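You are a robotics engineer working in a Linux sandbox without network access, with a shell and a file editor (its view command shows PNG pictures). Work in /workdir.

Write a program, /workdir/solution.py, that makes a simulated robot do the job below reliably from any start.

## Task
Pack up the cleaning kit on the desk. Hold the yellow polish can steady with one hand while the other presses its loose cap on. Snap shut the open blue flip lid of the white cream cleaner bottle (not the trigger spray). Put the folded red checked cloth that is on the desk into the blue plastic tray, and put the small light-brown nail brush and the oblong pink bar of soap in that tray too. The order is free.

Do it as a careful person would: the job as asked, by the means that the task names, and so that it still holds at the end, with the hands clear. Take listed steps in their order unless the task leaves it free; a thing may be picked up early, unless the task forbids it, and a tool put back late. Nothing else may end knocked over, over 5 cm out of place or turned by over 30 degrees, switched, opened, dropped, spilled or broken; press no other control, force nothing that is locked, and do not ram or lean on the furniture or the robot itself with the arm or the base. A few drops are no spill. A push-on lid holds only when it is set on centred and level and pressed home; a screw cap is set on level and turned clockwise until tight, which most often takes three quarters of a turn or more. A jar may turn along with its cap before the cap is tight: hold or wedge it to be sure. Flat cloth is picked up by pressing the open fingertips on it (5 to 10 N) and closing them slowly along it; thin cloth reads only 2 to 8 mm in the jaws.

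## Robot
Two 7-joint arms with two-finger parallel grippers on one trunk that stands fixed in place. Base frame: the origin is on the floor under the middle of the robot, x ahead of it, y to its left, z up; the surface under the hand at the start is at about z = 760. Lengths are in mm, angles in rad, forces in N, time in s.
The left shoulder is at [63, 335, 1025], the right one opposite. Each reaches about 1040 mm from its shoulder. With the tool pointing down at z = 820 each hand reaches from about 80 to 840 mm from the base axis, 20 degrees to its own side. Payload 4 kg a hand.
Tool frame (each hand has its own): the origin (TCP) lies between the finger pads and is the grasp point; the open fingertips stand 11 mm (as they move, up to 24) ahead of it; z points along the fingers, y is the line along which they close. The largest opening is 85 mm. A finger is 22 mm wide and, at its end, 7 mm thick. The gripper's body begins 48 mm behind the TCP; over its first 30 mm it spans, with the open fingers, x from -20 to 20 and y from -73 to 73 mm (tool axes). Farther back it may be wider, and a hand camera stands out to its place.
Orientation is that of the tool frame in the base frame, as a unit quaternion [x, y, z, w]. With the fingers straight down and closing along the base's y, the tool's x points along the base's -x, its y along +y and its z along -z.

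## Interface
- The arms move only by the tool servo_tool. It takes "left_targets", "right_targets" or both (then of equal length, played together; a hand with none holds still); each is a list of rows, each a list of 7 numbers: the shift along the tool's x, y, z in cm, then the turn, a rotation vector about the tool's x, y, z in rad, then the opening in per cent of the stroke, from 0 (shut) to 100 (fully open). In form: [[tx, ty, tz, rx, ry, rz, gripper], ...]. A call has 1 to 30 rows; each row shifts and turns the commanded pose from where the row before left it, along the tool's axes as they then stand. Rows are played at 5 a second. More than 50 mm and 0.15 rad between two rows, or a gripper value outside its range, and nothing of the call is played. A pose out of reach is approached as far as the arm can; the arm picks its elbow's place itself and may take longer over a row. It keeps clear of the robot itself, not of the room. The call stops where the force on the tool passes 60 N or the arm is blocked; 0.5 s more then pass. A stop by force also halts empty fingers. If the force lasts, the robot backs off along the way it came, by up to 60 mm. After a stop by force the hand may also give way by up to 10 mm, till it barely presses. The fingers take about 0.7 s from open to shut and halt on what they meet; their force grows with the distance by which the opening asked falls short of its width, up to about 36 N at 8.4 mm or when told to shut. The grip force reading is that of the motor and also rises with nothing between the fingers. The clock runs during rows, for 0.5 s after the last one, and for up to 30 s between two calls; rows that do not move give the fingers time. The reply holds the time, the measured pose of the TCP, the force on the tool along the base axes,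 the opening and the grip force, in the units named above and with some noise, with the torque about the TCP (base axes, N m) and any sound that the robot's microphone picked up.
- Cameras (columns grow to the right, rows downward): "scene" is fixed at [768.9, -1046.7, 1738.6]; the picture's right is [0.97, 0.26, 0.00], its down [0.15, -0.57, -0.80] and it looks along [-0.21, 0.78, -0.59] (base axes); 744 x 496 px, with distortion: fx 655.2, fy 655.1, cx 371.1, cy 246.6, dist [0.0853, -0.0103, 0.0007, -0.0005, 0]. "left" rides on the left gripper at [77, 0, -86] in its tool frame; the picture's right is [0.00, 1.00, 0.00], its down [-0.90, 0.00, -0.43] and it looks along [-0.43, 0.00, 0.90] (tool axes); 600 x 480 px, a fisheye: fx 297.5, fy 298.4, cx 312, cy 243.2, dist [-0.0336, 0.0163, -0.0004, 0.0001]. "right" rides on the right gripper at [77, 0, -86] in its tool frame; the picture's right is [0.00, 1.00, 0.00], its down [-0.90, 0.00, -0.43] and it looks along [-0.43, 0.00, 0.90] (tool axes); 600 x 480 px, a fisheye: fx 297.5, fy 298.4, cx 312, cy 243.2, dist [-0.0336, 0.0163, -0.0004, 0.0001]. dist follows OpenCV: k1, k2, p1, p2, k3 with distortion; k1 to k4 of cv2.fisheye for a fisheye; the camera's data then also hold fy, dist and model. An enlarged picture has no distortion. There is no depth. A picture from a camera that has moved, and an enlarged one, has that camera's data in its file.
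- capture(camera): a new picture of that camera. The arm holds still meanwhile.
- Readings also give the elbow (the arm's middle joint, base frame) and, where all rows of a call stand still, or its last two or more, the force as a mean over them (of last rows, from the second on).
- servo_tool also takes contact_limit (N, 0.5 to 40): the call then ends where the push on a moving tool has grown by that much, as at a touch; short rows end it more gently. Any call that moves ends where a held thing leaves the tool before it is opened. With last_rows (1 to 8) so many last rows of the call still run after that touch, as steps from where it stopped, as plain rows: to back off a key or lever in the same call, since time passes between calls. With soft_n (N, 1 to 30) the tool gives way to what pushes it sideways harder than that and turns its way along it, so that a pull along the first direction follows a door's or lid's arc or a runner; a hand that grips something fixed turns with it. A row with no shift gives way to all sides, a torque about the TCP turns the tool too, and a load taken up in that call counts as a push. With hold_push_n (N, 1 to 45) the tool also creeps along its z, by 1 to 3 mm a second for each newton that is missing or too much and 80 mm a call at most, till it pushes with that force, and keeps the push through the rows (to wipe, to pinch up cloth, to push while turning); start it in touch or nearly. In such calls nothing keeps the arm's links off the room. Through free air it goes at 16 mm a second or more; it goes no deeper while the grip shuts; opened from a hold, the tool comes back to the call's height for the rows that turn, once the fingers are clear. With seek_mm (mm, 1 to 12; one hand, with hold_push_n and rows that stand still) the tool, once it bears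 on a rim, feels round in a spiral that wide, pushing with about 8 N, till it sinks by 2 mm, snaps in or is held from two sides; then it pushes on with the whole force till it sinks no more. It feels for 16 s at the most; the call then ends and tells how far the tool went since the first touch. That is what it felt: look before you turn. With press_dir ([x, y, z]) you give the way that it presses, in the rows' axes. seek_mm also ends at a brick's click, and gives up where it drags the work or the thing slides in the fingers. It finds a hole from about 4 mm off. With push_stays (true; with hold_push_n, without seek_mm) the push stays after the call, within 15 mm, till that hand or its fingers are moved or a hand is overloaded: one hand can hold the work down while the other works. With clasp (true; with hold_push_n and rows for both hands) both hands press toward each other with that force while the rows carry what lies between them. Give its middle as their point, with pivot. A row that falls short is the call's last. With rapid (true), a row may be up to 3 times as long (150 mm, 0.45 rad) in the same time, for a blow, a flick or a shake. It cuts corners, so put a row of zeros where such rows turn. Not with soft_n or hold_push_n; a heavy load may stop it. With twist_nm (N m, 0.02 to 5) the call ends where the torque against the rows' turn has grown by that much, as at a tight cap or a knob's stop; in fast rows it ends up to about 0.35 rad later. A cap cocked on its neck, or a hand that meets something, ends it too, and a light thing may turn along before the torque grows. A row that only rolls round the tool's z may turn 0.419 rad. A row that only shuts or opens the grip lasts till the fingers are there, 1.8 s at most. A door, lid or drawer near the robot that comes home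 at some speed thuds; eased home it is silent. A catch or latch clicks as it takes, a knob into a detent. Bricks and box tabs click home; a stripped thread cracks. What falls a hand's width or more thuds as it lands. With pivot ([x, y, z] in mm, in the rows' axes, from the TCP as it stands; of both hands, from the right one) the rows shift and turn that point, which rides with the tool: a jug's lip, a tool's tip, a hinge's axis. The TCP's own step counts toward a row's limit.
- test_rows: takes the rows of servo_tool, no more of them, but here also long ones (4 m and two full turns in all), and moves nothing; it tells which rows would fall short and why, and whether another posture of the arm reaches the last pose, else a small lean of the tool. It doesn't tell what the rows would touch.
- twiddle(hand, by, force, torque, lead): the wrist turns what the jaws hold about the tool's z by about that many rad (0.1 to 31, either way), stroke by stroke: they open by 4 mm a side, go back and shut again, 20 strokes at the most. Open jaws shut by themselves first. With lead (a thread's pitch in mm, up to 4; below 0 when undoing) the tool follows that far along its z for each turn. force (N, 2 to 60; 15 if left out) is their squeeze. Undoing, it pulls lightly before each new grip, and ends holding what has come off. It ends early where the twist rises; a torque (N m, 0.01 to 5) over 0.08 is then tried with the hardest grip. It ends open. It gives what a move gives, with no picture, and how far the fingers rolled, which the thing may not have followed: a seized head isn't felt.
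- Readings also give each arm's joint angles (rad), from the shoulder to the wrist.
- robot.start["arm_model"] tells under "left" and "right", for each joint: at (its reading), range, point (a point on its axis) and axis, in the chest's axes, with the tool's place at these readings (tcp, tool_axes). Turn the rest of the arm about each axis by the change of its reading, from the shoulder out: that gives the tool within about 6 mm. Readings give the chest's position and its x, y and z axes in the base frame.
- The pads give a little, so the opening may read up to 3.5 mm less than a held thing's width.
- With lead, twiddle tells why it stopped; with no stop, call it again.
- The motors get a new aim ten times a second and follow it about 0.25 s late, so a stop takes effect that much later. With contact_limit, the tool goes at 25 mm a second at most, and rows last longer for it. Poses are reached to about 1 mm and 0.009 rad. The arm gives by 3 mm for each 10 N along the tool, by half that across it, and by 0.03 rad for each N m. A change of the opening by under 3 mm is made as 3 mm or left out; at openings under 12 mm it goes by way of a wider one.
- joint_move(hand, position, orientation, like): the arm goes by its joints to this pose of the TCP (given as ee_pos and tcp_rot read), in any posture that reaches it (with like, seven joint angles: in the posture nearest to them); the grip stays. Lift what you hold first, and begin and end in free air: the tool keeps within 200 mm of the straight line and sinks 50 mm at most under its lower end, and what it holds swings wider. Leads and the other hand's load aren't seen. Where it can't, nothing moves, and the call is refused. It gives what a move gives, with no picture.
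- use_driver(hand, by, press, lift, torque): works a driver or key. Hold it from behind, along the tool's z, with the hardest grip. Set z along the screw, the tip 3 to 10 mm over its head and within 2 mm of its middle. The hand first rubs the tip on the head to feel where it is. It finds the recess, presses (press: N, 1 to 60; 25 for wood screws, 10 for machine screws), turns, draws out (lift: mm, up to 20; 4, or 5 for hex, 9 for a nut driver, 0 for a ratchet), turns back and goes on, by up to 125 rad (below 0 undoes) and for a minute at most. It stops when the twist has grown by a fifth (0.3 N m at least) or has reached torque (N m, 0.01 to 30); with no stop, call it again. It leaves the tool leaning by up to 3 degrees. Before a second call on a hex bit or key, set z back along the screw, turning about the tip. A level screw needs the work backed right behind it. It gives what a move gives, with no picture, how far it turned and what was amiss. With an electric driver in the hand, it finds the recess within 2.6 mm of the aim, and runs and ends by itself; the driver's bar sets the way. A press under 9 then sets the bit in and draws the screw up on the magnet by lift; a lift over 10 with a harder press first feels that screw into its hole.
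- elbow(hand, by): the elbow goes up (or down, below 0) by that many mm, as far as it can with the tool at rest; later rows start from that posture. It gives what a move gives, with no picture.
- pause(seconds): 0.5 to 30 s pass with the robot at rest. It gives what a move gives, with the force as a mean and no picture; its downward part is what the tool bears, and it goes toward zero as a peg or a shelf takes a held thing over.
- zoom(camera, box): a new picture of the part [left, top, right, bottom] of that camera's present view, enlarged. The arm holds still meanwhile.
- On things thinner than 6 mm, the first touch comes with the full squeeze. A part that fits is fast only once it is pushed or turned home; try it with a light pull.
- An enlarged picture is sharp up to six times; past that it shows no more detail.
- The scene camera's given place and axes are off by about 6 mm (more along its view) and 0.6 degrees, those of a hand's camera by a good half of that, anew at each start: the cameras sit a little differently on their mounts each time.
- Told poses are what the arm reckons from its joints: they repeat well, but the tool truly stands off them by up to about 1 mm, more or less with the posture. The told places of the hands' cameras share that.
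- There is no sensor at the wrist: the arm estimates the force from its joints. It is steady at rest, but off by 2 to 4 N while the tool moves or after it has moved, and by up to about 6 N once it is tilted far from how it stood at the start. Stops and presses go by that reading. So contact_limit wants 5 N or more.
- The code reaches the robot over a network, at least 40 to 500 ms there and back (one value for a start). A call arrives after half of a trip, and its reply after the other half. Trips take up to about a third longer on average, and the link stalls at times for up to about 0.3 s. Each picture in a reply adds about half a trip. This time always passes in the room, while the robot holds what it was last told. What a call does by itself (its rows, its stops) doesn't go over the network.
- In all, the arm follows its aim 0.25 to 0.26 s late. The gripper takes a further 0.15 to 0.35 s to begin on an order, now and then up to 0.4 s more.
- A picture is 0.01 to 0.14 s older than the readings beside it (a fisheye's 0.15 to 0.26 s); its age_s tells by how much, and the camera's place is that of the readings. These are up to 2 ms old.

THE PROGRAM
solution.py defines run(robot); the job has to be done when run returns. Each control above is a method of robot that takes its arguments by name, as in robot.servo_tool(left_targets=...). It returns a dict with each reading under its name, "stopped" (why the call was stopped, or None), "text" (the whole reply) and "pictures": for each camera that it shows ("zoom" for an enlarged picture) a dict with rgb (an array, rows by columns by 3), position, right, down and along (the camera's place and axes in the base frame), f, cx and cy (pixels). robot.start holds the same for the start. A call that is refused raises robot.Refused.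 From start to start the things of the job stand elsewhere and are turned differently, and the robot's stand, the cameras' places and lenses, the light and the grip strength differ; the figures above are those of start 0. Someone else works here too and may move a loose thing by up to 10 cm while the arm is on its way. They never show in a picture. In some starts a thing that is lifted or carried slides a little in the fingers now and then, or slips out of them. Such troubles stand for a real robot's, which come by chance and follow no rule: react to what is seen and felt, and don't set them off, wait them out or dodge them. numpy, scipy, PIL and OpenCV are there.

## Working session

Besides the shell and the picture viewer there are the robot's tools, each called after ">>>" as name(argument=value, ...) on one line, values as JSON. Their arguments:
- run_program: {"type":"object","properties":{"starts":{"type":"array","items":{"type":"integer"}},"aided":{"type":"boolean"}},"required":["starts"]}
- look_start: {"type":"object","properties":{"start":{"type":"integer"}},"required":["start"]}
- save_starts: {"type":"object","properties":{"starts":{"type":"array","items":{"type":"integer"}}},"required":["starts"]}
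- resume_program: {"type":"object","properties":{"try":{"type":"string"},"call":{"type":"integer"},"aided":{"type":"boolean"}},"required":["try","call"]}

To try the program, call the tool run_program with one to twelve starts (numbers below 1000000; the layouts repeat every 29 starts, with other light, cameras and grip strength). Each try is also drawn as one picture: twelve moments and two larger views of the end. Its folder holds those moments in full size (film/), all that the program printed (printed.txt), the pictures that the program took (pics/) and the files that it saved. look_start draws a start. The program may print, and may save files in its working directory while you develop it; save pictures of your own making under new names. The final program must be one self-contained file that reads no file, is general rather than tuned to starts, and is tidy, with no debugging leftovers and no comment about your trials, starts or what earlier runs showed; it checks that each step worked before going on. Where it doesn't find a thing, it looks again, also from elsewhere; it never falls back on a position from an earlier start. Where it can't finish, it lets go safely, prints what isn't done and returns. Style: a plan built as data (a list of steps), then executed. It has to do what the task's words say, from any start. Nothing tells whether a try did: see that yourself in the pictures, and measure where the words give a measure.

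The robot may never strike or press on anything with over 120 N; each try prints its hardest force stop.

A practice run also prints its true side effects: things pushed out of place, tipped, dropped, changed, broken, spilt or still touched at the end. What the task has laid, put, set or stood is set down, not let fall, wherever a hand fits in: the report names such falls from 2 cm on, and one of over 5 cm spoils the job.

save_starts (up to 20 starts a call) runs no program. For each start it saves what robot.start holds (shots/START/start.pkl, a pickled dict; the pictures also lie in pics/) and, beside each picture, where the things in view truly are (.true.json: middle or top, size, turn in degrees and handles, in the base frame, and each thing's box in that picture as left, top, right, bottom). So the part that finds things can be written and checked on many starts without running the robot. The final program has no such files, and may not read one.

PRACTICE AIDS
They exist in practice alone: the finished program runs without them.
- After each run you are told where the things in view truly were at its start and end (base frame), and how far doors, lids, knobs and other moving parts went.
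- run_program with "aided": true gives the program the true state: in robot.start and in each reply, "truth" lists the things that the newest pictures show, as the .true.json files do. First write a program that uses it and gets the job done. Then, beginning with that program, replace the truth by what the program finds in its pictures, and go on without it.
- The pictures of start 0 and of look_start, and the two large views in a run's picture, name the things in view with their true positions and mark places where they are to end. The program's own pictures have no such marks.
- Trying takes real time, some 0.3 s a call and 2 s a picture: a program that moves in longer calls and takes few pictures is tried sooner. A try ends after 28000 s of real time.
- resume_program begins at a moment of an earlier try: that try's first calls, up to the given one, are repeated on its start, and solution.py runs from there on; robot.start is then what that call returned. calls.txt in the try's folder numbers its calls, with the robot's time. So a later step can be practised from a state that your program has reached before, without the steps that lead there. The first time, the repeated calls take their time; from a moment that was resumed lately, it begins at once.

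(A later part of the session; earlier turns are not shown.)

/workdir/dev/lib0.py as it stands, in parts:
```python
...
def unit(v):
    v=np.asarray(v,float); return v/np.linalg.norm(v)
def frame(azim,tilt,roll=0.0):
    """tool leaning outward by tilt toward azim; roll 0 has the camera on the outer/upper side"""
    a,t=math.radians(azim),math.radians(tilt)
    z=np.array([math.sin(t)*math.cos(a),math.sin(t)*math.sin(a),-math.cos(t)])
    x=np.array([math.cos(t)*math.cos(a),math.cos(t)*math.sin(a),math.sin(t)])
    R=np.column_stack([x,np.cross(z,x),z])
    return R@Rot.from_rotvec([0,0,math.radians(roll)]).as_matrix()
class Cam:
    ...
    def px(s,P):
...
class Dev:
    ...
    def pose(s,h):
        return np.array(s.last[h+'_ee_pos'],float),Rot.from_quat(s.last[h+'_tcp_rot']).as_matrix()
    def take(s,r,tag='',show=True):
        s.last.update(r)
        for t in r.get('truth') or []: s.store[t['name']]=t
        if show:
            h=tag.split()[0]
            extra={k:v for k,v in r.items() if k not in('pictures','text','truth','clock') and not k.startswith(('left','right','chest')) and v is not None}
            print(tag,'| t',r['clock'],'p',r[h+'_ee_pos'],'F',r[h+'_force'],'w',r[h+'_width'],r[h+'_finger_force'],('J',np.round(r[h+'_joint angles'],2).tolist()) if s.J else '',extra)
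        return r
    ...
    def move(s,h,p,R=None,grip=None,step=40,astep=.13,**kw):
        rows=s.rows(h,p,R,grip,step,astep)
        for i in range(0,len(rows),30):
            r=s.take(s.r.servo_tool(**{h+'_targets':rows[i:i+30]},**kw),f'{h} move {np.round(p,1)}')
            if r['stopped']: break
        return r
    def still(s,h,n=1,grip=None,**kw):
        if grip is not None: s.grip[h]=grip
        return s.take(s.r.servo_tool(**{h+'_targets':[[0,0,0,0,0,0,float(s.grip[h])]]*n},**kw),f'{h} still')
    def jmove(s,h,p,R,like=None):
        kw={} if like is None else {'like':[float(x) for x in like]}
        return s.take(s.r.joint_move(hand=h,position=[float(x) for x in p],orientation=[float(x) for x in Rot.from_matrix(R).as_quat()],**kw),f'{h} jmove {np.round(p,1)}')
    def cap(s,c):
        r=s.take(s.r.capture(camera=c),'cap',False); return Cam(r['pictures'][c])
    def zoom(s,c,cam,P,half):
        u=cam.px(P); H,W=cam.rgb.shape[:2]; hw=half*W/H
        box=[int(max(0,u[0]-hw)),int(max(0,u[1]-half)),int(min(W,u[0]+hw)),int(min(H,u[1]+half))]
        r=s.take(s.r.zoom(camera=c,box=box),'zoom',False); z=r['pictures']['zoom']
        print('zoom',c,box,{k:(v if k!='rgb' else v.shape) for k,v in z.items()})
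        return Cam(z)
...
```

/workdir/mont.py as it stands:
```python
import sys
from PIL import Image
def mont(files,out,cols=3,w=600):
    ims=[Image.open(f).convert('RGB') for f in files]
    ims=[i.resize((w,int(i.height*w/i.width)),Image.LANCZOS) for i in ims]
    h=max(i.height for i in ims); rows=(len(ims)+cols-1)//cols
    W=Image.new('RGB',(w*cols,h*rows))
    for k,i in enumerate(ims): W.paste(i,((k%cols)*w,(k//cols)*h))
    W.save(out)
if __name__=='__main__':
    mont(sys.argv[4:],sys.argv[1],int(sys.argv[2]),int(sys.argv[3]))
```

```bash
cd /workdir; grep -v '^zoom' runs/003_start0/printed.txt | cut -c1-230 | head -52; python3 mont.py view/a.png 4 380 $(ls runs/003_start0/pics/*.png | grep -v 000_)
```

```text
right jmove [ 500 -300 1130] | t 9.0 p [499.7, -299.8, 1130.0] F [1.1, -2.0, -2.1] w 85.3 0.2 ('J', [0.09, 0.31, 0.04, 1.22, -0.02, 1.62, -0.05]) {}
right move [ 570.  -301.5 1075.1] | t 10.9 p [570.9, -302.6, 1075.5] F [0.9, -1.0, -1.3] w 0.0 28.8 ('J', [0.08, 0.49, 0.05, 1.12, -0.02, 1.54, -0.04]) {}
right move [ 570.  -301.5 1015.1] | t 12.1 p [570.2, -301.3, 1015.1] F [1.2, -1.5, -1.0] w 0.0 28.9 ('J', [0.08, 0.5, 0.05, 1.28, -0.02, 1.35, -0.04]) {}
right move [ 570.  -306.  1018.5] | t 13.9 p [569.6, -305.5, 1018.2] F [0.9, -1.9, -1.4] w 0.0 29.1  {}
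    100 80.0 [570.0, -330.0, 967.0] [570.0, -350.0, 863.0] 0
right move [ 570. -311. 1021.] | t 15.3 p [570.3, -311.4, 1021.2] F [-1.4, -3.1, -1.3] w 0.0 28.8  {}
    90 80.0 [570.0, -330.0, 967.0] [570.0, -350.0, 863.0] 0
right move [ 570.  -316.4 1022.6] | t 16.5 p [570.2, -316.0, 1022.4] F [1.1, -2.2, -0.8] w 0.0 28.9  {}
    80 80.0 [570.0, -330.0, 967.0] [570.0, -350.0, 863.0] 0
right move [ 570.  -322.  1023.3] | t 17.9 p [569.2, -322.7, 1023.6] F [-1.0, -1.9, -1.3] w 0.0 28.7  {}
    70 73.3 [570.0, -330.0, 967.0] [570.0, -350.0, 863.0] 0
right move [ 570.  -327.6 1023. ] | t 19.2 p [570.8, -326.9, 1022.7] F [-0.1, -2.6, -1.5] w 0.0 29.0  {}
    60 66.7 [570.0, -330.0, 967.0] [570.0, -350.0, 863.0] 0
right move [ 570.  -333.1 1021.7] | t 20.6 p [569.2, -333.5, 1022.4] F [0.7, -3.0, -0.2] w 0.0 29.0  {}
    50 58.2 [570.0, -330.0, 967.0] [570.0, -350.0, 863.0] 0
right move [ 570.  -338.3 1019.5] | t 22.3 p [570.4, -338.2, 1018.6] F [2.6, -1.0, 0.1] w 0.0 29.6  {}
    40 49.1 [570.0, -330.0, 967.0] [570.0, -350.0, 863.0] 0
right move [ 570.  -343.  1016.4] | t 23.5 p [569.7, -342.9, 1016.6] F [0.7, -0.6, -1.2] w 0.0 28.7  {}
    30 41.1 [570.0, -330.0, 967.0] [570.0, -350.0, 863.0] 0
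right move [ 570.  -347.1 1012.5] | t 24.7 p [570.0, -348.0, 1013.3] F [1.3, -1.6, -1.2] w 0.0 29.2  {}
    20 30.6 [570.0, -330.0, 967.0] [570.0, -350.0, 863.0] 0
right move [ 570.  -350.5 1008. ] | t 26.0 p [570.4, -349.9, 1008.0] F [1.6, -4.2, -1.1] w 0.0 28.7  {}
    10 19.2 [570.0, -330.0, 967.0] [570.0, -350.0, 863.0] 0
right move [ 570.  -351.8 1005.6] | t 27.7 p [569.8, -352.3, 1005.1] F [-1.2, -1.2, -1.4] w 0.0 29.3  {}
    5 12.8 [570.0, -330.0, 967.0] [570.0, -350.0, 863.0] 0
right move [ 570. -353. 1004.] | t 28.9 p [570.1, -352.6, 1004.4] F [-0.4, -1.4, -1.2] w 0.0 29.1  {}
    1 11.2 [570.0, -330.0, 967.0] [570.0, -350.0, 863.0] 0
right move [ 570. -353. 1002.] | t 30.4 p [570.3, -352.5, 1001.8] F [1.5, -1.8, -0.9] w 0.0 28.7  {}
    -1 5.5 [570.0, -330.0, 967.0] [570.0, -350.0, 863.0] 0
right move [ 570. -353. 1000.] | t 31.6 p [569.9, -353.5, 1001.2] F [0.6, -0.9, 0.7] w 0.0 28.9  {}
    -3 5.0 [570.0, -331.0, 967.0] [570.0, -350.0, 863.0] 0
right move [ 570. -353.  998.] | t 33.3 p [569.5, -353.0, 1000.6] F [-0.1, -0.8, 5.6] w 0.0 29.3  {}
    -5 4.6 [570.0, -330.0, 967.0] [570.0, -350.0, 863.0] 0
right move [ 570. -353.  996.] | t 35.1 p [570.5, -353.0, 1000.4] F [-1.9, -1.2, 11.6] w 0.0 25.5  {}
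    -7 4.0 [571.0, -330.0, 967.0] [570.0, -350.0, 863.0] 0
right move [ 570. -353.  994.] | t 37.4 p [569.8, -353.7, 998.5] F [-3.8, -1.7, 19.0] w 0.0 25.9  {'heard': 'click'}
    -9 0.1 [570.0, -330.0, 967.0] [570.0, -350.0, 863.0] 0
right move [ 570. -353. 1083.] | t 38.8 p [569.9, -352.8, 1070.4] F [0.5, -1.9, -1.6] w 0.0 28.5  {}
right move [ 350 -450 1150] | t 42.3 p [351.0, -449.5, 1150.3] F [1.8, -1.4, -2.3] w 0.0 29.0 ('J', [-0.24, -0.0, 0.15, 1.53, -0.0, 1.62, 0.39]) {}
left jmove [ 468  177 1100] | t 51.2 p [468.1, 176.5, 1099.9] F [0.3, -0.7, -0.6] w 85.3 0.1 ('J', [0.49, 0.29, 0.19, 1.34, -0.06, 1.52, -0.3]) {}
left move [468 177 810] | t 54.4 p [468.9, 178.1, 810.5] F [1.2, -0.2, -1.1] w 85.3 0.0 ('J', [0.44, 0.62, 0.13, 1.87, -0.12, 0.67, -0.24]) {}
left move [468 177 765] | t 57.6 p [468.3, 177.0, 774.5] F [1.9, 1.0, 2.0] w 85.3 0.2 ('J', [0.43, 0.69, 0.11, 1.89, -0.13, 0.57, -0.23]) {'stopped': "stopped in row 12 (left hand): the force on the tool changed by as much as was 
left still | t 59.0 p [468.4, 176.5, 774.0] F [0.4, 1.4, 8.4] w 85.7 0.7 ('J', [0.43, 0.69, 0.11, 1.89, -0.13, 0.57, -0.23]) {}
left pinch | t 73.2 p [469.2, 176.5, 787.8] F [2.4, 0.3, 7.9] w 8.6 17.1 ('J', [0.44, 0.66, 0.12, 1.89, -0.13, 0.6, -0.24]) {}
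left move [468 177 870] | t 75.8 p [467.2, 177.1, 865.5] F [1.4, 1.3, -1.3] w 7.6 13.1 ('J', [0.46, 0.51, 0.14, 1.82, -0.1, 0.81, -0.26]) {}
left move [ 468  177 1030] | t 79.4 p [468.2, 177.2, 1030.7] F [3.7, 0.0, -1.9] w 7.6 12.8 ('J', [0.47, 0.32, 0.15, 1.52, -0.05, 1.3, -0.31]) {}
{'name': 'checked cloth', 'centre': [470.0, 181.0, 990.0], 'corners': [[521.0, 238.0, 945.0], [401.0, 238.0, 990.0], [416.0, 114.0, 958.0], [553.0, 144.0, 977.0]], 'top_z': 1038.0, 'own_corners': [[541.0, 154.0, 917.0], [528.0, 15
left move [ 443 -113 1030] | t 84.2 p [442.3, -112.7, 1030.4] F [0.7, 0.5, -1.8] w 7.6 12.5 ('J', [0.89, 0.7, 0.07, 0.9, -0.04, 1.55, -0.83]) {}
left move [ 443 -113  790] | t 94.8 p [442.4, -112.3, 797.6] F [0.6, 0.4, 1.5] w 7.6 12.9 ('J', [0.9, 0.89, 0.08, 1.3, -0.08, 0.95, -0.8]) {'stopped': "stopped in row 17 (left hand): the force on the tool changed by as much as was
left still | t 97.5 p [442.3, -112.1, 797.8] F [0.5, 0.5, -0.1] w 51.1 0.2 ('J', [0.9, 0.89, 0.08, 1.3, -0.08, 0.95, -0.8]) {}
left move [ 443 -113 1030] | t 100.8 p [444.1, -113.6, 1028.9] F [1.0, -0.7, -1.9] w 51.1 0.1 ('J', [0.89, 0.7, 0.09, 0.9, -0.06, 1.54, -0.82]) {}
{'name': 'checked cloth', 'centre': [444.0, -113.0, 778.0], 'corners': [[521.0, -25.0, 767.0], [372.0, -32.0, 774.0], [379.0, -197.0, 771.0], [512.0, -195.0, 770.0]], 'top_z': 807.0, 'own_corners': [[545.0, -105.0, 769.0], [503.0,
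```

View /workdir/view/a.png

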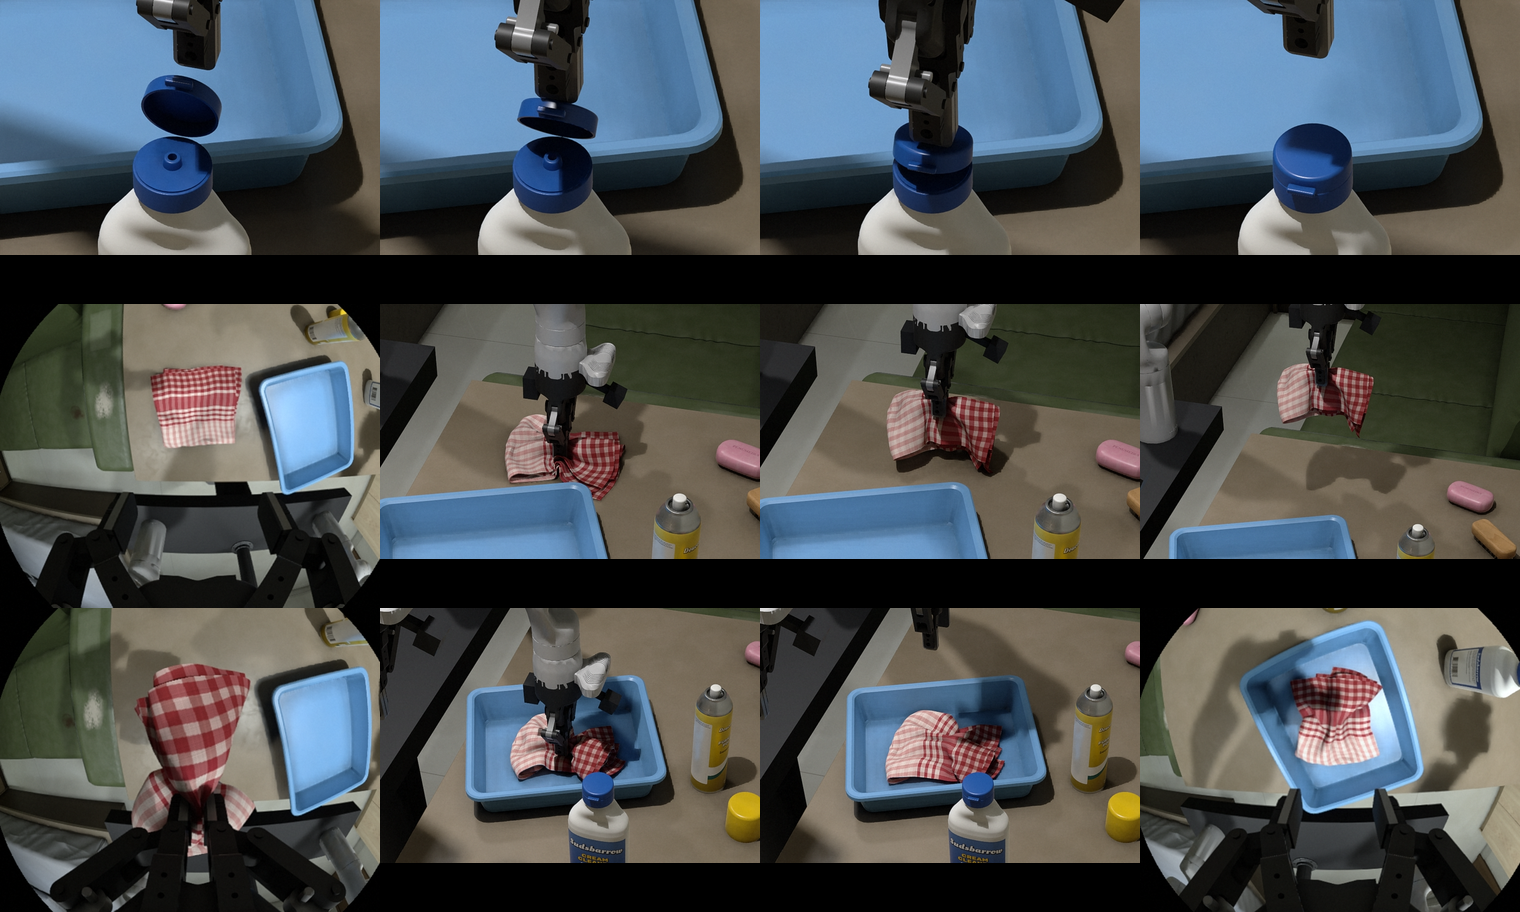

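```bash
cd /workdir
cat > dev/e3.py <<'E'
def run(robot):
    D=Dev(robot)
    sc=Cam(robot.start['pictures']['scene'])
    can=np.array([682,-107,0.]); cap=np.array([750,-190,0.]); Z=np.array([0,0,1.])
    RL=frame(-35,85); RR=frame(12,25)
    D.jmove('right',[500,-350,1130],frame(0,25),like=[0,0.2,0,1.3,0,1.6,0])
    D.jmove('left',can+Z*1080-130*RL[:,2],RL,like=[0.6,0.2,0,2,0,-0.6,0])
    D.zoom('scene',sc,can+Z*1100-230*RL[:,2],90)
    D.move('left',can+Z*878-90*RL[:,2])
    c=D.cap('left')
    D.move('left',can+Z*878,step=15)
    D.still('left',1,grip=0)
    c=D.cap('left')
    D.move('right',cap+Z*1050-[60,0,0],RR)
    D.move('right',cap+Z*795-100*RR[:,2],RR)
    c=D.cap('right')
    D.move('right',cap+Z*795,RR,step=15)
    D.still('right',1,grip=0)
    D.move('right',cap+Z*1060,RR,step=20)
    print(D.store['lid'])
    D.move('right',can+Z*1030,RR,step=20)
    c=D.cap('right')
    D.move('right',can+Z*985,RR,step=10)
    print(D.store['lid'],D.store['furniture polish can'])
    c=D.cap('left'); D.zoom('scene',sc,can+Z*940,70)
    D.J=False
    D.move('right',can+Z*930,RR,step=3,contact_limit=6)
    print(D.store['lid'],D.store['furniture polish can'])
    c=D.cap('left'); D.zoom('scene',sc,can+Z*940,70)
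    d=[float(x) for x in RR.T@-Z]
    for f in (10,20,30,40):
        r=D.still('right',5,hold_push_n=f,press_dir=d); print(r['left_force'],r['left_ee_pos'],r['right_tcp_rot'],r['right_moment'])
        print(D.store['lid'],D.store['furniture polish can'])
    c=D.cap('left'); D.zoom('scene',sc,can+Z*940,70)
    D.still('right',2,grip=100)
    D.move('right',can+Z*1050,RR)
    D.still('left',2,grip=100)
    D.move('left',can+Z*878-90*RL[:,2])
    c=D.cap('left'); D.zoom('scene',sc,can+Z*940,70)
E
cat dev/lib0.py dev/e3.py > solution.py
```

```text
(no output)
```

>>> run_program(starts=[0], aided=true)

```text
start 0: the program ran to its end; ended at 65 s after 34 calls; force stops 1, the hardest at 60 N; side effects: none; picture: runs/004_start0/film.png
truly, at the start (base frame, mm): furniture polish can middle [682.0, -107.0, 857.0], turned 76.0 degrees; cream cleaner flip lid middle [570.0, -330.0, 987.0], turned to 80.0 degrees (shut 0.0, open 150.0); checked cloth middle [468.0, 177.0, 765.0], its own corners [[565.0, 81.0, 761.0], [553.0, 81.0, 768.0], [568.0, 123.0, 766.0], [564.0, 98.0, 764.0]], 25% lying open; blue plastic tray middle [443.0, -113.0, 790.0], turned -68.0 degrees; nail brush middle [795.0, 96.0, 777.0], turned 132.0 degrees; bar of soap middle [743.0, 220.0, 775.0], turned -20.0 degrees; cream cleaner middle [570.0, -350.0, 863.0], turned 0.0 degrees
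truly, at the end (base frame, mm): furniture polish can middle [683.0, -105.0, 857.0], turned 81.0 degrees; cream cleaner flip lid middle [570.0, -330.0, 987.0], turned to 80.0 degrees (shut 0.0, open 150.0); checked cloth middle [468.0, 177.0, 765.0], its own corners [[565.0, 81.0, 761.0], [553.0, 81.0, 768.0], [568.0, 123.0, 766.0], [564.0, 98.0, 764.0]], 25% lying open; blue plastic tray middle [443.0, -113.0, 790.0], turned -68.0 degrees; nail brush middle [795.0, 96.0, 777.0], turned 132.0 degrees; bar of soap middle [743.0, 220.0, 775.0], turned -20.0 degrees; lid middle [683.0, -105.0, 950.0], turned 0.0 degrees; cream cleaner middle [570.0, -350.0, 863.0], turned 0.0 degrees; scrubbing brush middle [940.0, 47.0, 802.0], turned 88.0 degrees; sponge middle [950.0, -150.0, 776.0]; wax tin's lid middle [940.0, -310.0, 782.0], turned -90.0 degrees; spray bottle trigger middle [894.0, 244.0, 985.0], turned to -0.0 degrees (shut 0.0, open 20.0); leather wax tin middle [940.0, -310.0, 772.0], turned -90.0 degrees; spray bottle middle [930.0, 250.0, 895.0], turned 10.0 degrees
truly, parts that move: cream cleaner flip lid turns from 0 (shut) to 150 (open) degrees: 80 at the start, 80 to 80 on the way, 80 at the end; spray bottle trigger turns from 0 (shut) to 20 (open) degrees: -0 at the start, -0 to -0 on the way, -0 at the end
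snap', 'stops so far': '1, the hardest at 60 N'}
[2.4, -2.7, -0.1] [682.4, -106.8, 877.8] [0.969, 0.102, 0.223, -0.023] [0.07, 0.39, 0.06]
{'name': 'lid', 'centre': [683.0, -105.0, 950.0], 'size': [57.0, 57.0, 52.0], 'yaw': 0.0, 'tilt': 0, 'foot_top_z': [924.0, 976.0]} {'name': 'furniture polish can', 'centre': [683.0, -105.0, 858.0], 'size': [57.0, 57.0, 195.0], 'yaw': 81.0, 'tilt': 0, 'foot_top_z': [760.0, 955.0]}
right still | t 53.9 p [684.2, -105.5, 959.7] F [-7.3, -5.7, 30.1] w 56.2 35.5  {'stops so far': '1, the hardest at 60 N'}
[3.7, -2.7, 0.0] [682.8, -106.5, 878.0] [0.968, 0.102, 0.229, -0.026] [0.36, 0.3, 0.15]
{'name': 'lid', 'centre': [684.0, -105.0, 950.0], 'size': [57.0, 57.0, 52.0], 'yaw': 0.0, 'tilt': 0, 'foot_top_z': [924.0, 976.0]} {'name': 'furniture polish can', 'centre': [683.0, -105.0, 858.0], 'size': [57.0, 57.0, 195.0], 'yaw': 81.0, 'tilt': 0, 'foot_top_z': [760.0, 955.0]}
right still | t 55.8 p [686.0, -104.8, 944.2] F [-6.1, -3.8, 35.4] w 56.2 35.9  {'stops so far': '1, the hardest at 60 N'}
[2.2, -2.9, -0.1] [682.2, -106.6, 877.8] [0.967, 0.101, 0.232, -0.027] [-0.03, 0.24, 0.03]
{'name': 'lid', 'centre': [683.0, -105.0, 950.0], 'size': [57.0, 57.0, 52.0], 'yaw': 0.0, 'tilt': 0, 'foot_top_z': [924.0, 976.0]} {'name': 'furniture polish can', 'centre': [683.0, -105.0, 858.0], 'size': [57.0, 57.0, 195.0], 'yaw': 81.0, 'tilt': 0, 'foot_top_z': [760.0, 955.0]}
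zoom scene [351, 224, 561, 364] {'position': array([  768.9, -1046.7,  1738.6]), 'right': array([0.9661, 0.2581, 0.    ]), 'down': array([ 0.1535, -0.5746, -0.8039]), 'along': array([-0.2075,  0.7767, -0.5947]), 'f': 2335.3, 'cx': 71.6, 'cy': 81.8, 'age_s': 0.062, 'rgb': (500, 744, 3)}
right still | t 59.5 p [685.9, -105.0, 944.4] F [1.4, -1.6, -0.8] w 85.3 0.1  {'stops so far': '1, the hardest at 60 N'}
right move [ 682. -107. 1050.] | t 61.0 p [681.8, -107.4, 1018.9] F [1.4, -2.4, -1.5] w 85.3 0.1  {'stops so far': '1, the hardest at 60 N'}
left still | t 62.8 p [682.1, -106.6, 878.0] F [0.2, -2.1, 0.0] w 85.3 0.0  {'stops so far': '1, the hardest at 60 N'}
left move [608.6 -55.6 885.8] | t 64.2 p [608.5, -55.5, 886.5] F [0.8, -2.6, -0.5] w 85.3 0.0  {'stops so far': '1, the hardest at 60 N'}
zoom scene [351, 224, 561, 364] {'position': array([  768.9, -1046.7,  1738.6]), 'right': array([0.9661, 0.2581, 0.    ]), 'down': array([ 0.1535, -0.5746, -0.8039]), 'along': array([-0.2075,  0.7767, -0.5947]), 'f': 2335.3, 'cx': 71.6, 'cy': 81.8, 'age_s': 0.077, 'rgb': (500, 744, 3)}
```

```bash
cd /workdir; grep -v '^zoom' runs/004_start0/printed.txt | sed "s/'size': \[[^]]*\], //g" | cut -c1-520 | head -22; python3 mont.py view/a.png 4 380 $(ls runs/004_start0/pics/*.png | grep -v 000_)
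```

```text
right jmove [ 500 -350 1130] | t 8.6 p [499.8, -350.1, 1129.9] F [1.7, -4.2, -1.5] w 85.3 0.2 ('J', [0.23, -0.02, 0.3, 1.7, -0.03, 1.02, 0.07]) {}
left jmove [ 575.9  -32.7 1091.3] | t 17.4 p [576.1, -32.5, 1091.1] F [-0.3, -1.6, -0.8] w 85.3 0.1 ('J', [0.61, 0.46, 0.0, 2.24, 0.0, -1.03, 0.0]) {}
left move [608.6 -55.6 885.8] | t 20.0 p [607.6, -56.6, 885.4] F [1.5, -2.1, 0.0] w 85.3 0.0 ('J', [0.62, 1.07, 0.02, 2.09, -0.0, -1.51, -0.02]) {}
left move [ 682. -107.  878.] | t 22.8 p [682.8, -106.9, 879.3] F [0.7, -0.8, 0.1] w 85.3 0.1 ('J', [0.62, 1.11, 0.02, 1.79, -0.0, -1.24, -0.02]) {}
left still | t 24.9 p [682.3, -107.5, 879.3] F [0.6, -1.0, -0.6] w 56.5 35.3 ('J', [0.62, 1.11, 0.02, 1.79, -0.0, -1.24, -0.01]) {}
right move [ 690. -190. 1050.] | t 27.6 p [690.2, -189.7, 1050.2] F [0.9, -3.1, -0.6] w 85.3 0.0 ('J', [0.32, 0.52, 0.18, 1.25, -0.12, 0.95, 0.07]) {}
right move [ 708.7 -198.8  885.6] | t 29.6 p [708.5, -199.4, 892.6] F [0.8, -0.8, 0.2] w 85.3 0.0 ('J', [0.26, 0.7, 0.11, 1.46, -0.16, 0.56, 0.15]) {'stopped': 'stopped in row 5 (right hand): the force on the tool passed its limit at 60 N (the readings are from after the stop); the commanded pose is now the measured one', 'stops so far': '1, the hardest at 60 N', 'stopped in row 5 (right hand)': 'the force on the tool passed its limit at 60 N (the readings are from after the stop); the commanded pose is now the mea
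right move [ 750. -190.  795.] | t 32.5 p [750.4, -190.9, 796.1] F [0.7, -2.0, -1.8] w 85.3 0.1 ('J', [0.24, 0.92, 0.09, 1.36, -0.18, 0.43, 0.14]) {'stops so far': '1, the hardest at 60 N'}
right still | t 34.7 p [750.9, -191.0, 797.0] F [1.6, -0.1, 1.3] w 50.4 34.2 ('J', [0.25, 0.92, 0.09, 1.36, -0.17, 0.43, 0.15]) {'stops so far': '1, the hardest at 60 N'}
right move [ 750. -190. 1060.] | t 38.3 p [749.0, -189.2, 1057.9] F [1.5, -2.8, -0.6] w 50.4 34.5 ('J', [0.26, 0.66, 0.14, 0.98, -0.11, 1.08, 0.07]) {'stops so far': '1, the hardest at 60 N'}
{'name': 'lid', 'centre': [749.0, -189.0, 1047.0], 'yaw': 0.0, 'tilt': 0, 'foot_top_z': [1021.0, 1073.0]}
right move [ 682. -107. 1030.] | t 40.4 p [682.3, -106.8, 1030.8] F [1.4, -2.1, 0.2] w 50.4 34.3 ('J', [0.47, 0.56, 0.17, 1.23, -0.04, 0.92, -0.12]) {'stops so far': '1, the hardest at 60 N'}
right move [ 682. -107.  985.] | t 43.3 p [682.5, -107.0, 984.6] F [0.8, -1.2, -1.3] w 56.2 35.6 ('J', [0.47, 0.6, 0.16, 1.33, -0.05, 0.79, -0.12]) {'stops so far': '1, the hardest at 60 N'}
{'name': 'lid', 'centre': [682.0, -106.0, 974.0], 'yaw': 0.0, 'tilt': 0, 'foot_top_z': [948.0, 1001.0]} {'name': 'furniture polish can', 'centre': [683.0, -105.0, 858.0], 'yaw': 81.0, 'tilt': 0, 'foot_top_z': [760.0, 956.0]}
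right move [ 682. -107.  930.] | t 47.4 p [683.1, -105.8, 961.0] F [2.1, -2.9, -0.2] w 56.2 35.4  {'stopped': "stopped in row 11 (right hand): the force on the tool changed by as much as was asked; the commanded pose now lies on the row's line, as far along as the tool got", 'stops so far': '1, the hardest at 60 N', 'stopped in row 11 (right hand)': "the force on the tool changed by as much as was asked; the commanded pose now lies on the row's line, as far along as the tool got"}
{'name': 'lid', 'centre': [682.0, -106.0, 951.0], 'yaw': 0.0, 'tilt': 0, 'foot_top_z': [925.0, 977.0]} {'name': 'furniture polish can', 'centre': [683.0, -105.0, 858.0], 'yaw': 81.0, 'tilt': 0, 'foot_top_z': [760.0, 955.0]}
right still | t 50.3 p [683.7, -105.9, 960.6] F [1.2, -1.8, 9.8] w 56.2 35.6  {'stops so far': '1, the hardest at 60 N'}
[1.4, -3.4, 0.3] [682.2, -106.8, 877.8] [0.97, 0.101, 0.22, -0.025] [0.24, 0.34, 0.15]
{'name': 'lid', 'centre': [683.0, -106.0, 950.0], 'yaw': 0.0, 'tilt': 1, 'foot_top_z': [924.0, 977.0]} {'name': 'furniture polish can', 'centre': [683.0, -105.0, 858.0], 'yaw': 81.0, 'tilt': 0, 'foot_top_z': [760.0, 955.0]}
right still | t 52.1 p [683.6, -105.6, 959.8] F [-4.7, -3.4, 19.6] w 56.2 36.7  {'heard': 'snap', 'stops so far': '1, the hardest at 60 N'}
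[2.4, -2.7, -0.1] [682.4, -106.8, 877.8] [0.969, 0.102, 0.223, -0.023] [0.07, 0.39, 0.06]
{'name': 'lid', 'centre': [683.0, -105.0, 950.0], 'yaw': 0.0, 'tilt': 0, 'foot_top_z': [924.0, 976.0]} {'name': 'furniture polish can', 'centre': [683.0, -105.0, 858.0], 'yaw': 81.0, 'tilt': 0, 'foot_top_z': [760.0, 955.0]}
```

View /workdir/view/a.png

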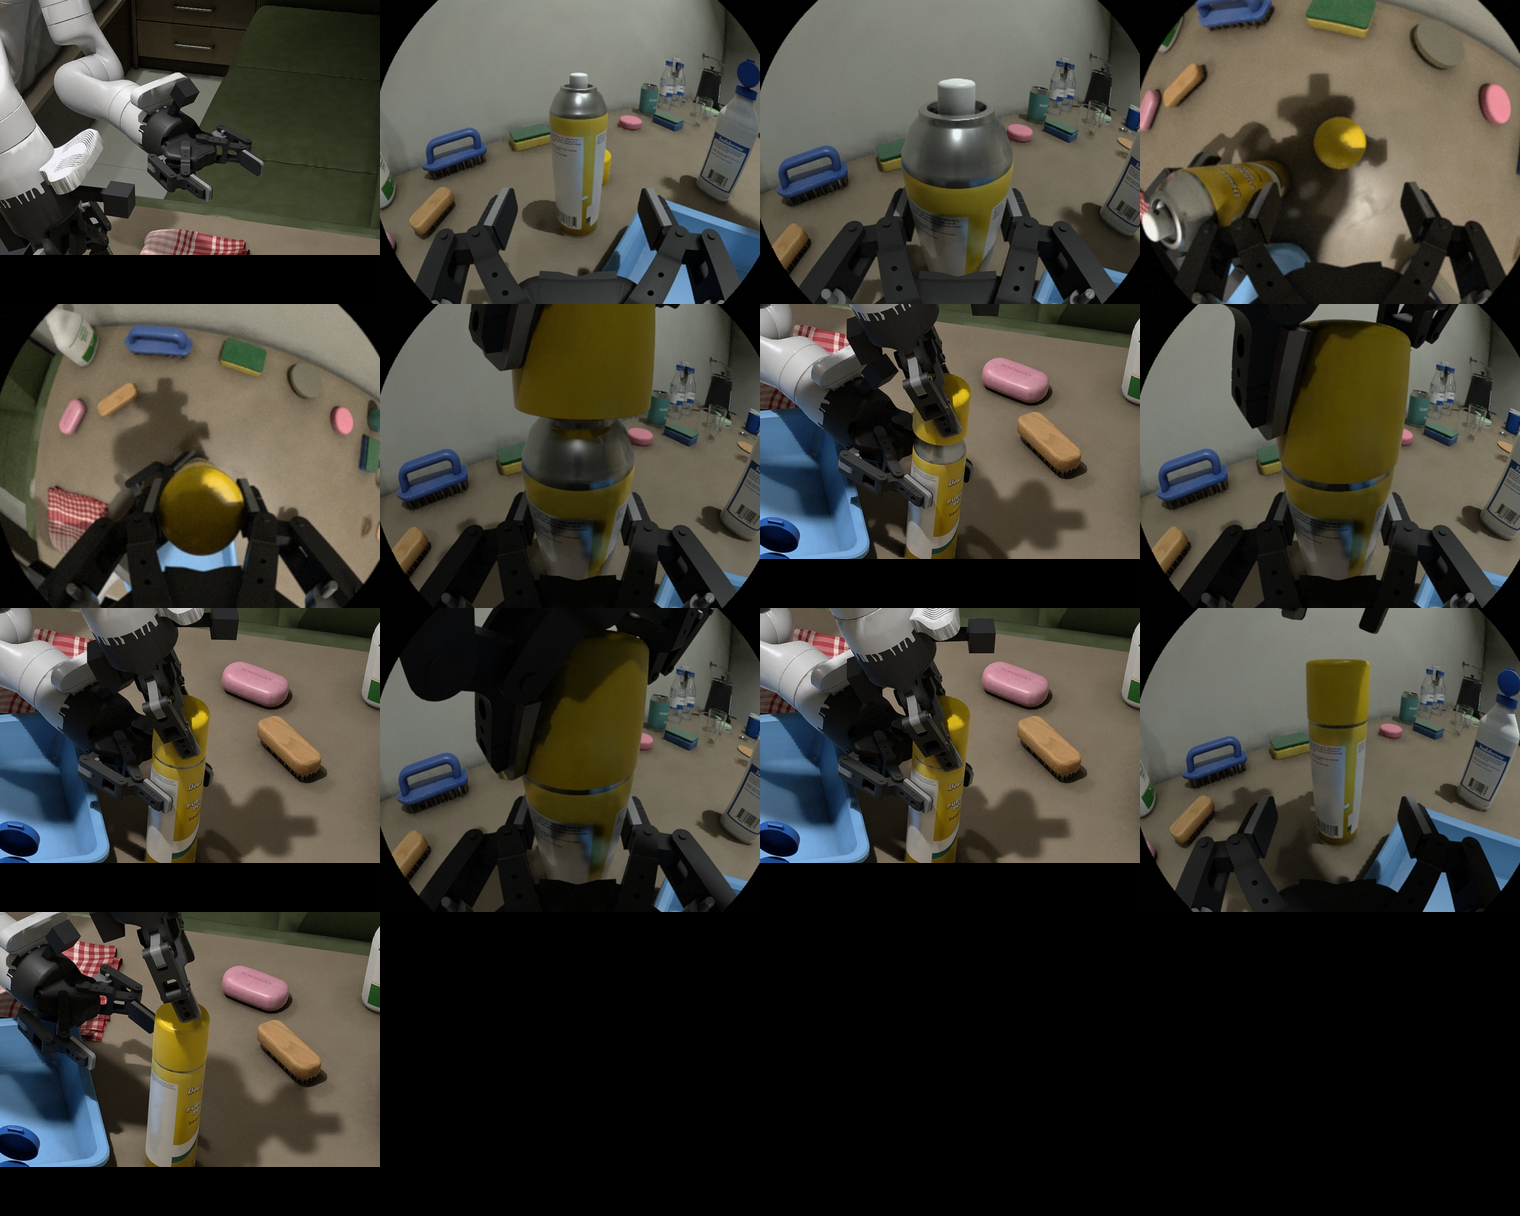

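```bash
cd /workdir
cat > dev/e4.py <<'E'
def run(robot):
    D=Dev(robot); Z=np.array([0,0,1.])
    sc=Cam(robot.start['pictures']['scene'])
    P=np.array([600,-330,1130.]); v=unit(P-sc.o)
    out={}
    def side(tag,R,grips):
        D.jmove('right',P,R)
        for g in grips:
            D.still('right',2,grip=g)
            p,Rm=D.pose('right'); z=D.zoom('scene',sc,p-130*Rm[:,2],125); out[tag+str(g)]=(z.rgb,z.o,z.R,z.f,z.c,p,Rm)
    z=unit(np.cross(v,Z)); z=z*np.sign(z[0])
    side('y',np.column_stack([np.cross(v,z),v,z]),[100,0])
    side('x',np.column_stack([-v,np.cross(z,-v),z]),[100,60,0])
    pickle.dump(out,open('hand.pkl','wb'))
    D.jmove('right',[400,-450,1130],frame(0,25),like=[0,0.2,0,1.3,0,1.6,0])
    D.jmove('left',[600,200,1100],frame(0,30),like=[0.3,0.2,0,1.3,0,1.2,0])
    D.J=False
    for name,c,yaw,mis,pitch,roll,zz,op in (('bar of soap',[743,220],-20,25,30,8,783,100),('nail brush',[795,96],-48,25,40,-8,785,85)):
        R=frame(yaw+mis,pitch); R=Rot.from_rotvec(np.radians(roll)*np.array([math.cos(math.radians(yaw+mis)),math.sin(math.radians(yaw+mis)),0])).as_matrix()@R
        p=np.array([*c,zz])
        D.move('left',p+[-100,30,300],R,grip=op)
        D.move('left',p-100*R[:,2],R); D.cap('left')
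        D.move('left',p,R,step=10,contact_limit=8)
        D.still('left',1,grip=0); print(D.store[name])
        D.move('left',p+Z*50,step=10); print(D.store[name]); D.cap('left')
        D.zoom('scene',sc,p+Z*50,45)
        D.move('left',p+[-100,30,150],step=30); print(D.store[name])
        D.move('left',p+Z*20,step=30)
        D.move('left',p-Z*10,step=4,contact_limit=6); print(D.store[name])
        D.still('left',2,grip=op); print(D.store[name])
        D.move('left',p-100*R[:,2],R)
        D.move('left',p+[-100,30,300],R)
E
sed -i "s/and v is not None}/and v is not None and not k.startswith('stopped in')}; extra={k:str(v)[:70] for k,v in extra.items()}/" dev/lib0.py
cat dev/lib0.py dev/e4.py > solution.py
```

```text
(no output)
```

>>> run_program(starts=[0], aided=true)

```text
start 0: the program ran to its end; ended at 97 s after 42 calls; force stops 0; side effects: none; picture: runs/005_start0/film.png
truly, at the start (base frame, mm): furniture polish can middle [682.0, -107.0, 857.0], turned 76.0 degrees; cream cleaner flip lid middle [570.0, -330.0, 987.0], turned to 80.0 degrees (shut 0.0, open 150.0); checked cloth middle [468.0, 177.0, 765.0], its own corners [[565.0, 81.0, 761.0], [553.0, 81.0, 768.0], [568.0, 123.0, 766.0], [564.0, 98.0, 764.0]], 25% lying open; blue plastic tray middle [443.0, -113.0, 790.0], turned -68.0 degrees; nail brush middle [795.0, 96.0, 777.0], turned 132.0 degrees; bar of soap middle [743.0, 220.0, 775.0], turned -20.0 degrees; cream cleaner middle [570.0, -350.0, 863.0], turned 0.0 degrees
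truly, at the end (base frame, mm): furniture polish can middle [682.0, -107.0, 857.0], turned 76.0 degrees; cream cleaner flip lid middle [570.0, -330.0, 987.0], turned to 80.0 degrees (shut 0.0, open 150.0); checked cloth middle [468.0, 177.0, 765.0], its own corners [[565.0, 81.0, 761.0], [553.0, 81.0, 768.0], [568.0, 123.0, 766.0], [564.0, 98.0, 764.0]], 25% lying open; blue plastic tray middle [443.0, -113.0, 790.0], turned -68.0 degrees; nail brush middle [798.0, 94.0, 777.0], turned 157.0 degrees; bar of soap middle [743.0, 225.0, 775.0], turned 4.0 degrees; spray bottle trigger middle [894.0, 244.0, 985.0], turned to -0.0 degrees (shut 0.0, open 20.0); cream cleaner middle [570.0, -350.0, 863.0], turned 0.0 degrees; spray bottle middle [930.0, 250.0, 895.0], turned 10.0 degrees; scrubbing brush middle [940.0, 47.0, 802.0], turned 88.0 degrees; lid middle [750.0, -190.0, 786.0], turned 0.0 degrees
truly, parts that move: cream cleaner flip lid turns from 0 (shut) to 150 (open) degrees: 80 at the start, 80 to 80 on the way, 80 at the end; spray bottle trigger turns from 0 (shut) to 20 (open) degrees: -0 at the start, -0 to -0 on the way, -0 at the end
': [757.0, 793.0]}
left still | t 67.0 p [743.2, 219.7, 787.4] F [1.9, 0.6, -0.1] w 85.3 0.0  {}
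{'name': 'bar of soap', 'centre': [743.0, 225.0, 775.0], 'size': [87.0, 57.0, 30.0], 'yaw': 4.0, 'tilt': 0, 'foot_top_z': [760.0, 790.0]}
left move [694.2 203.6 868.8] | t 68.5 p [693.0, 204.2, 869.1] F [1.8, 0.6, -1.7] w 85.3 0.0  {}
left move [ 643  250 1083] | t 70.7 p [643.3, 249.7, 1083.1] F [0.8, -0.4, -1.7] w 85.3 0.0  {}
left move [ 695  126 1085] | t 72.5 p [695.5, 125.3, 1085.3] F [0.7, -1.0, 1.3] w 72.4 0.0  {}
left move [740.  130.9 860.9] | t 74.6 p [739.7, 129.7, 860.9] F [1.6, -1.5, -1.8] w 72.4 0.2  {}
left move [795  96 785] | t 79.9 p [795.1, 97.1, 784.9] F [2.7, -0.4, 0.4] w 72.4 0.1  {}
left still | t 82.2 p [796.4, 99.3, 788.1] F [2.2, 1.4, 4.2] w 36.7 35.2  {}
{'name': 'nail brush', 'centre': [800.0, 98.0, 778.0], 'size': [95.0, 36.0, 34.0], 'yaw': 158.0, 'tilt': 3, 'foot_top_z': [760.0, 796.0]}
left move [795.  96. 835.] | t 84.2 p [794.5, 93.2, 831.7] F [-0.4, -0.6, -2.2] w 36.7 35.1  {}
{'name': 'nail brush', 'centre': [798.0, 92.0, 821.0], 'size': [95.0, 36.0, 34.0], 'yaw': 157.0, 'tilt': 3, 'foot_top_z': [803.0, 840.0]}
zoom scene [452, 235, 587, 325] {'position': array([  768.9, -1046.7,  1738.6]), 'right': array([0.9661, 0.2581, 0.    ]), 'down': array([ 0.1535, -0.5746, -0.8039]), 'along': array([-0.2075,  0.7767, -0.5947]), 'f': 3649.1, 'cx': -448.9, 'cy': 64.5, 'age_s': 0.044, 'rgb': (500, 744, 3)}
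left move [695 126 935] | t 87.2 p [694.0, 126.8, 933.6] F [1.9, -0.5, -0.1] w 36.7 34.9  {}
{'name': 'nail brush', 'centre': [698.0, 125.0, 923.0], 'size': [95.0, 36.0, 34.0], 'yaw': 157.0, 'tilt': 3, 'foot_top_z': [905.0, 942.0]}
left move [795.  96. 805.] | t 89.2 p [795.8, 94.8, 806.0] F [2.6, 0.6, -0.8] w 36.7 34.7  {}
left move [795.  96. 775.] | t 91.5 p [794.9, 96.0, 788.3] F [2.1, -0.3, 0.2] w 36.4 34.8  {'stopped': 'stopped in row 7 (left hand): the force on the tool changed by as much'}
{'name': 'nail brush', 'centre': [799.0, 95.0, 778.0], 'size': [95.0, 36.0, 34.0], 'yaw': 157.0, 'tilt': 3, 'foot_top_z': [760.0, 796.0]}
left still | t 93.3 p [794.9, 96.0, 788.1] F [3.0, -0.5, -0.3] w 72.0 0.2  {}
{'name': 'nail brush', 'centre': [798.0, 94.0, 777.0], 'size': [95.0, 36.0, 34.0], 'yaw': 157.0, 'tilt': 0, 'foot_top_z': [760.0, 794.0]}
left move [740.  130.9 860.9] | t 94.7 p [739.9, 131.7, 860.0] F [2.3, -1.1, -0.8] w 72.0 0.1  {}
left move [ 695  126 1085] | t 96.8 p [694.1, 125.6, 1085.6] F [2.8, -1.8, -1.5] w 72.0 0.0  {}
```

```bash
cd /workdir; grep -v '^zoom' runs/005_start0/printed.txt | sed "s/'size': \[[^]]*\], //g" | cut -c1-220 | sed -n 10,24p; find . -name hand.pkl; cat > dev/handview.py <<'E'
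import sys,glob; sys.path.insert(0,'dev')
from lib0 import *
out=pickle.load(open(glob.glob('**/hand.pkl',recursive=True)[0],'rb'))
ims=[]
for k in ('y100','x100','x60','x0'):
    rgb,o,R,f,c,p,Rm=out[k]
    cam=Cam(dict(rgb=rgb,position=o,right=R[0],down=R[1],along=R[2],f=f[0],cx=c[0],cy=c[1]))
    s=2
    zz,uu=np.meshgrid(np.arange(-340,40,1/s),np.arange(120,-100,-1/s))
    ax=Rm[:,0] if k[0]=='y' else Rm[:,1]
    P=p+zz[...,None]*Rm[:,2]+uu[...,None]*ax
    uv=cam.px(P).astype(np.float32)
    im=cv2.remap(rgb,uv[...,0],uv[...,1],cv2.INTER_LINEAR); im=(255*(im/255.)**0.55).astype(np.uint8).copy()
    for z in range(-320,40,20):
        cv2.line(im,((z+340)*s,0),((z+340)*s,440),(255,255,0) if z%100==0 else (0,160,160),1)
        if z%40==0: cv2.putText(im,str(z),((z+340)*s,12),0,0.4,(255,0,0))
    for u in range(-80,120,20):
        cv2.line(im,(0,(120-u)*s),(760,(120-u)*s),(255,255,0) if u==0 else (0,160,160),1); cv2.putText(im,str(u),(0,(120-u)*s),0,0.4,(255,0,0))
    ims.append(im)
cv2.imwrite('view/a.png',np.vstack([np.hstack(ims[:2]),np.hstack(ims[2:])])[...,::-1])
E
python3 dev/handview.py
```

```text
left move [ 643  250 1083] | t 46.5 p [642.9, 250.5, 1082.9] F [0.9, 0.2, 1.2] w 85.3 0.1  {}
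left move [694.2 203.6 868.8] | t 48.6 p [694.5, 203.1, 867.7] F [0.6, -0.2, -1.8] w 85.3 0.1  {}
left move [743 220 783] | t 53.9 p [742.9, 220.1, 783.4] F [0.8, -0.8, 1.0] w 85.3 0.0  {}
left still | t 56.2 p [743.5, 219.5, 787.5] F [1.4, -0.3, 3.0] w 54.0 35.5  {}
{'name': 'bar of soap', 'centre': [744.0, 223.0, 775.0], 'yaw': 4.0, 'tilt': 6, 'foot_top_z': [757.0, 793.0]}
left move [743. 220. 833.] | t 58.0 p [742.9, 220.0, 829.2] F [1.1, -0.2, -2.9] w 54.0 35.1  {}
{'name': 'bar of soap', 'centre': [743.0, 223.0, 817.0], 'yaw': 4.0, 'tilt': 6, 'foot_top_z': [799.0, 835.0]}
left move [643 250 933] | t 60.9 p [642.2, 249.8, 932.9] F [2.2, -0.5, -2.0] w 54.0 35.1  {}
{'name': 'bar of soap', 'centre': [642.0, 253.0, 920.0], 'yaw': 4.0, 'tilt': 6, 'foot_top_z': [902.0, 938.0]}
left move [743. 220. 803.] | t 62.9 p [744.2, 221.9, 802.3] F [2.0, 1.9, -0.8] w 54.0 34.7  {}
left move [743. 220. 773.] | t 65.2 p [743.2, 219.7, 787.3] F [1.5, 0.5, 0.4] w 54.0 34.9  {'stopped': 'stopped in row 7 (left hand): the force on the tool changed by as much'}
{'name': 'bar of soap', 'centre': [744.0, 223.0, 775.0], 'yaw': 4.0, 'tilt': 6, 'foot_top_z': [757.0, 793.0]}
left still | t 67.0 p [743.2, 219.7, 787.4] F [1.9, 0.6, -0.1] w 85.3 0.0  {}
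{'name': 'bar of soap', 'centre': [743.0, 225.0, 775.0], 'yaw': 4.0, 'tilt': 0, 'foot_top_z': [760.0, 790.0]}
left move [694.2 203.6 868.8] | t 68.5 p [693.0, 204.2, 869.1] F [1.8, 0.6, -1.7] w 85.3 0.0  {}
./runs/005_start0/hand.pkl
```

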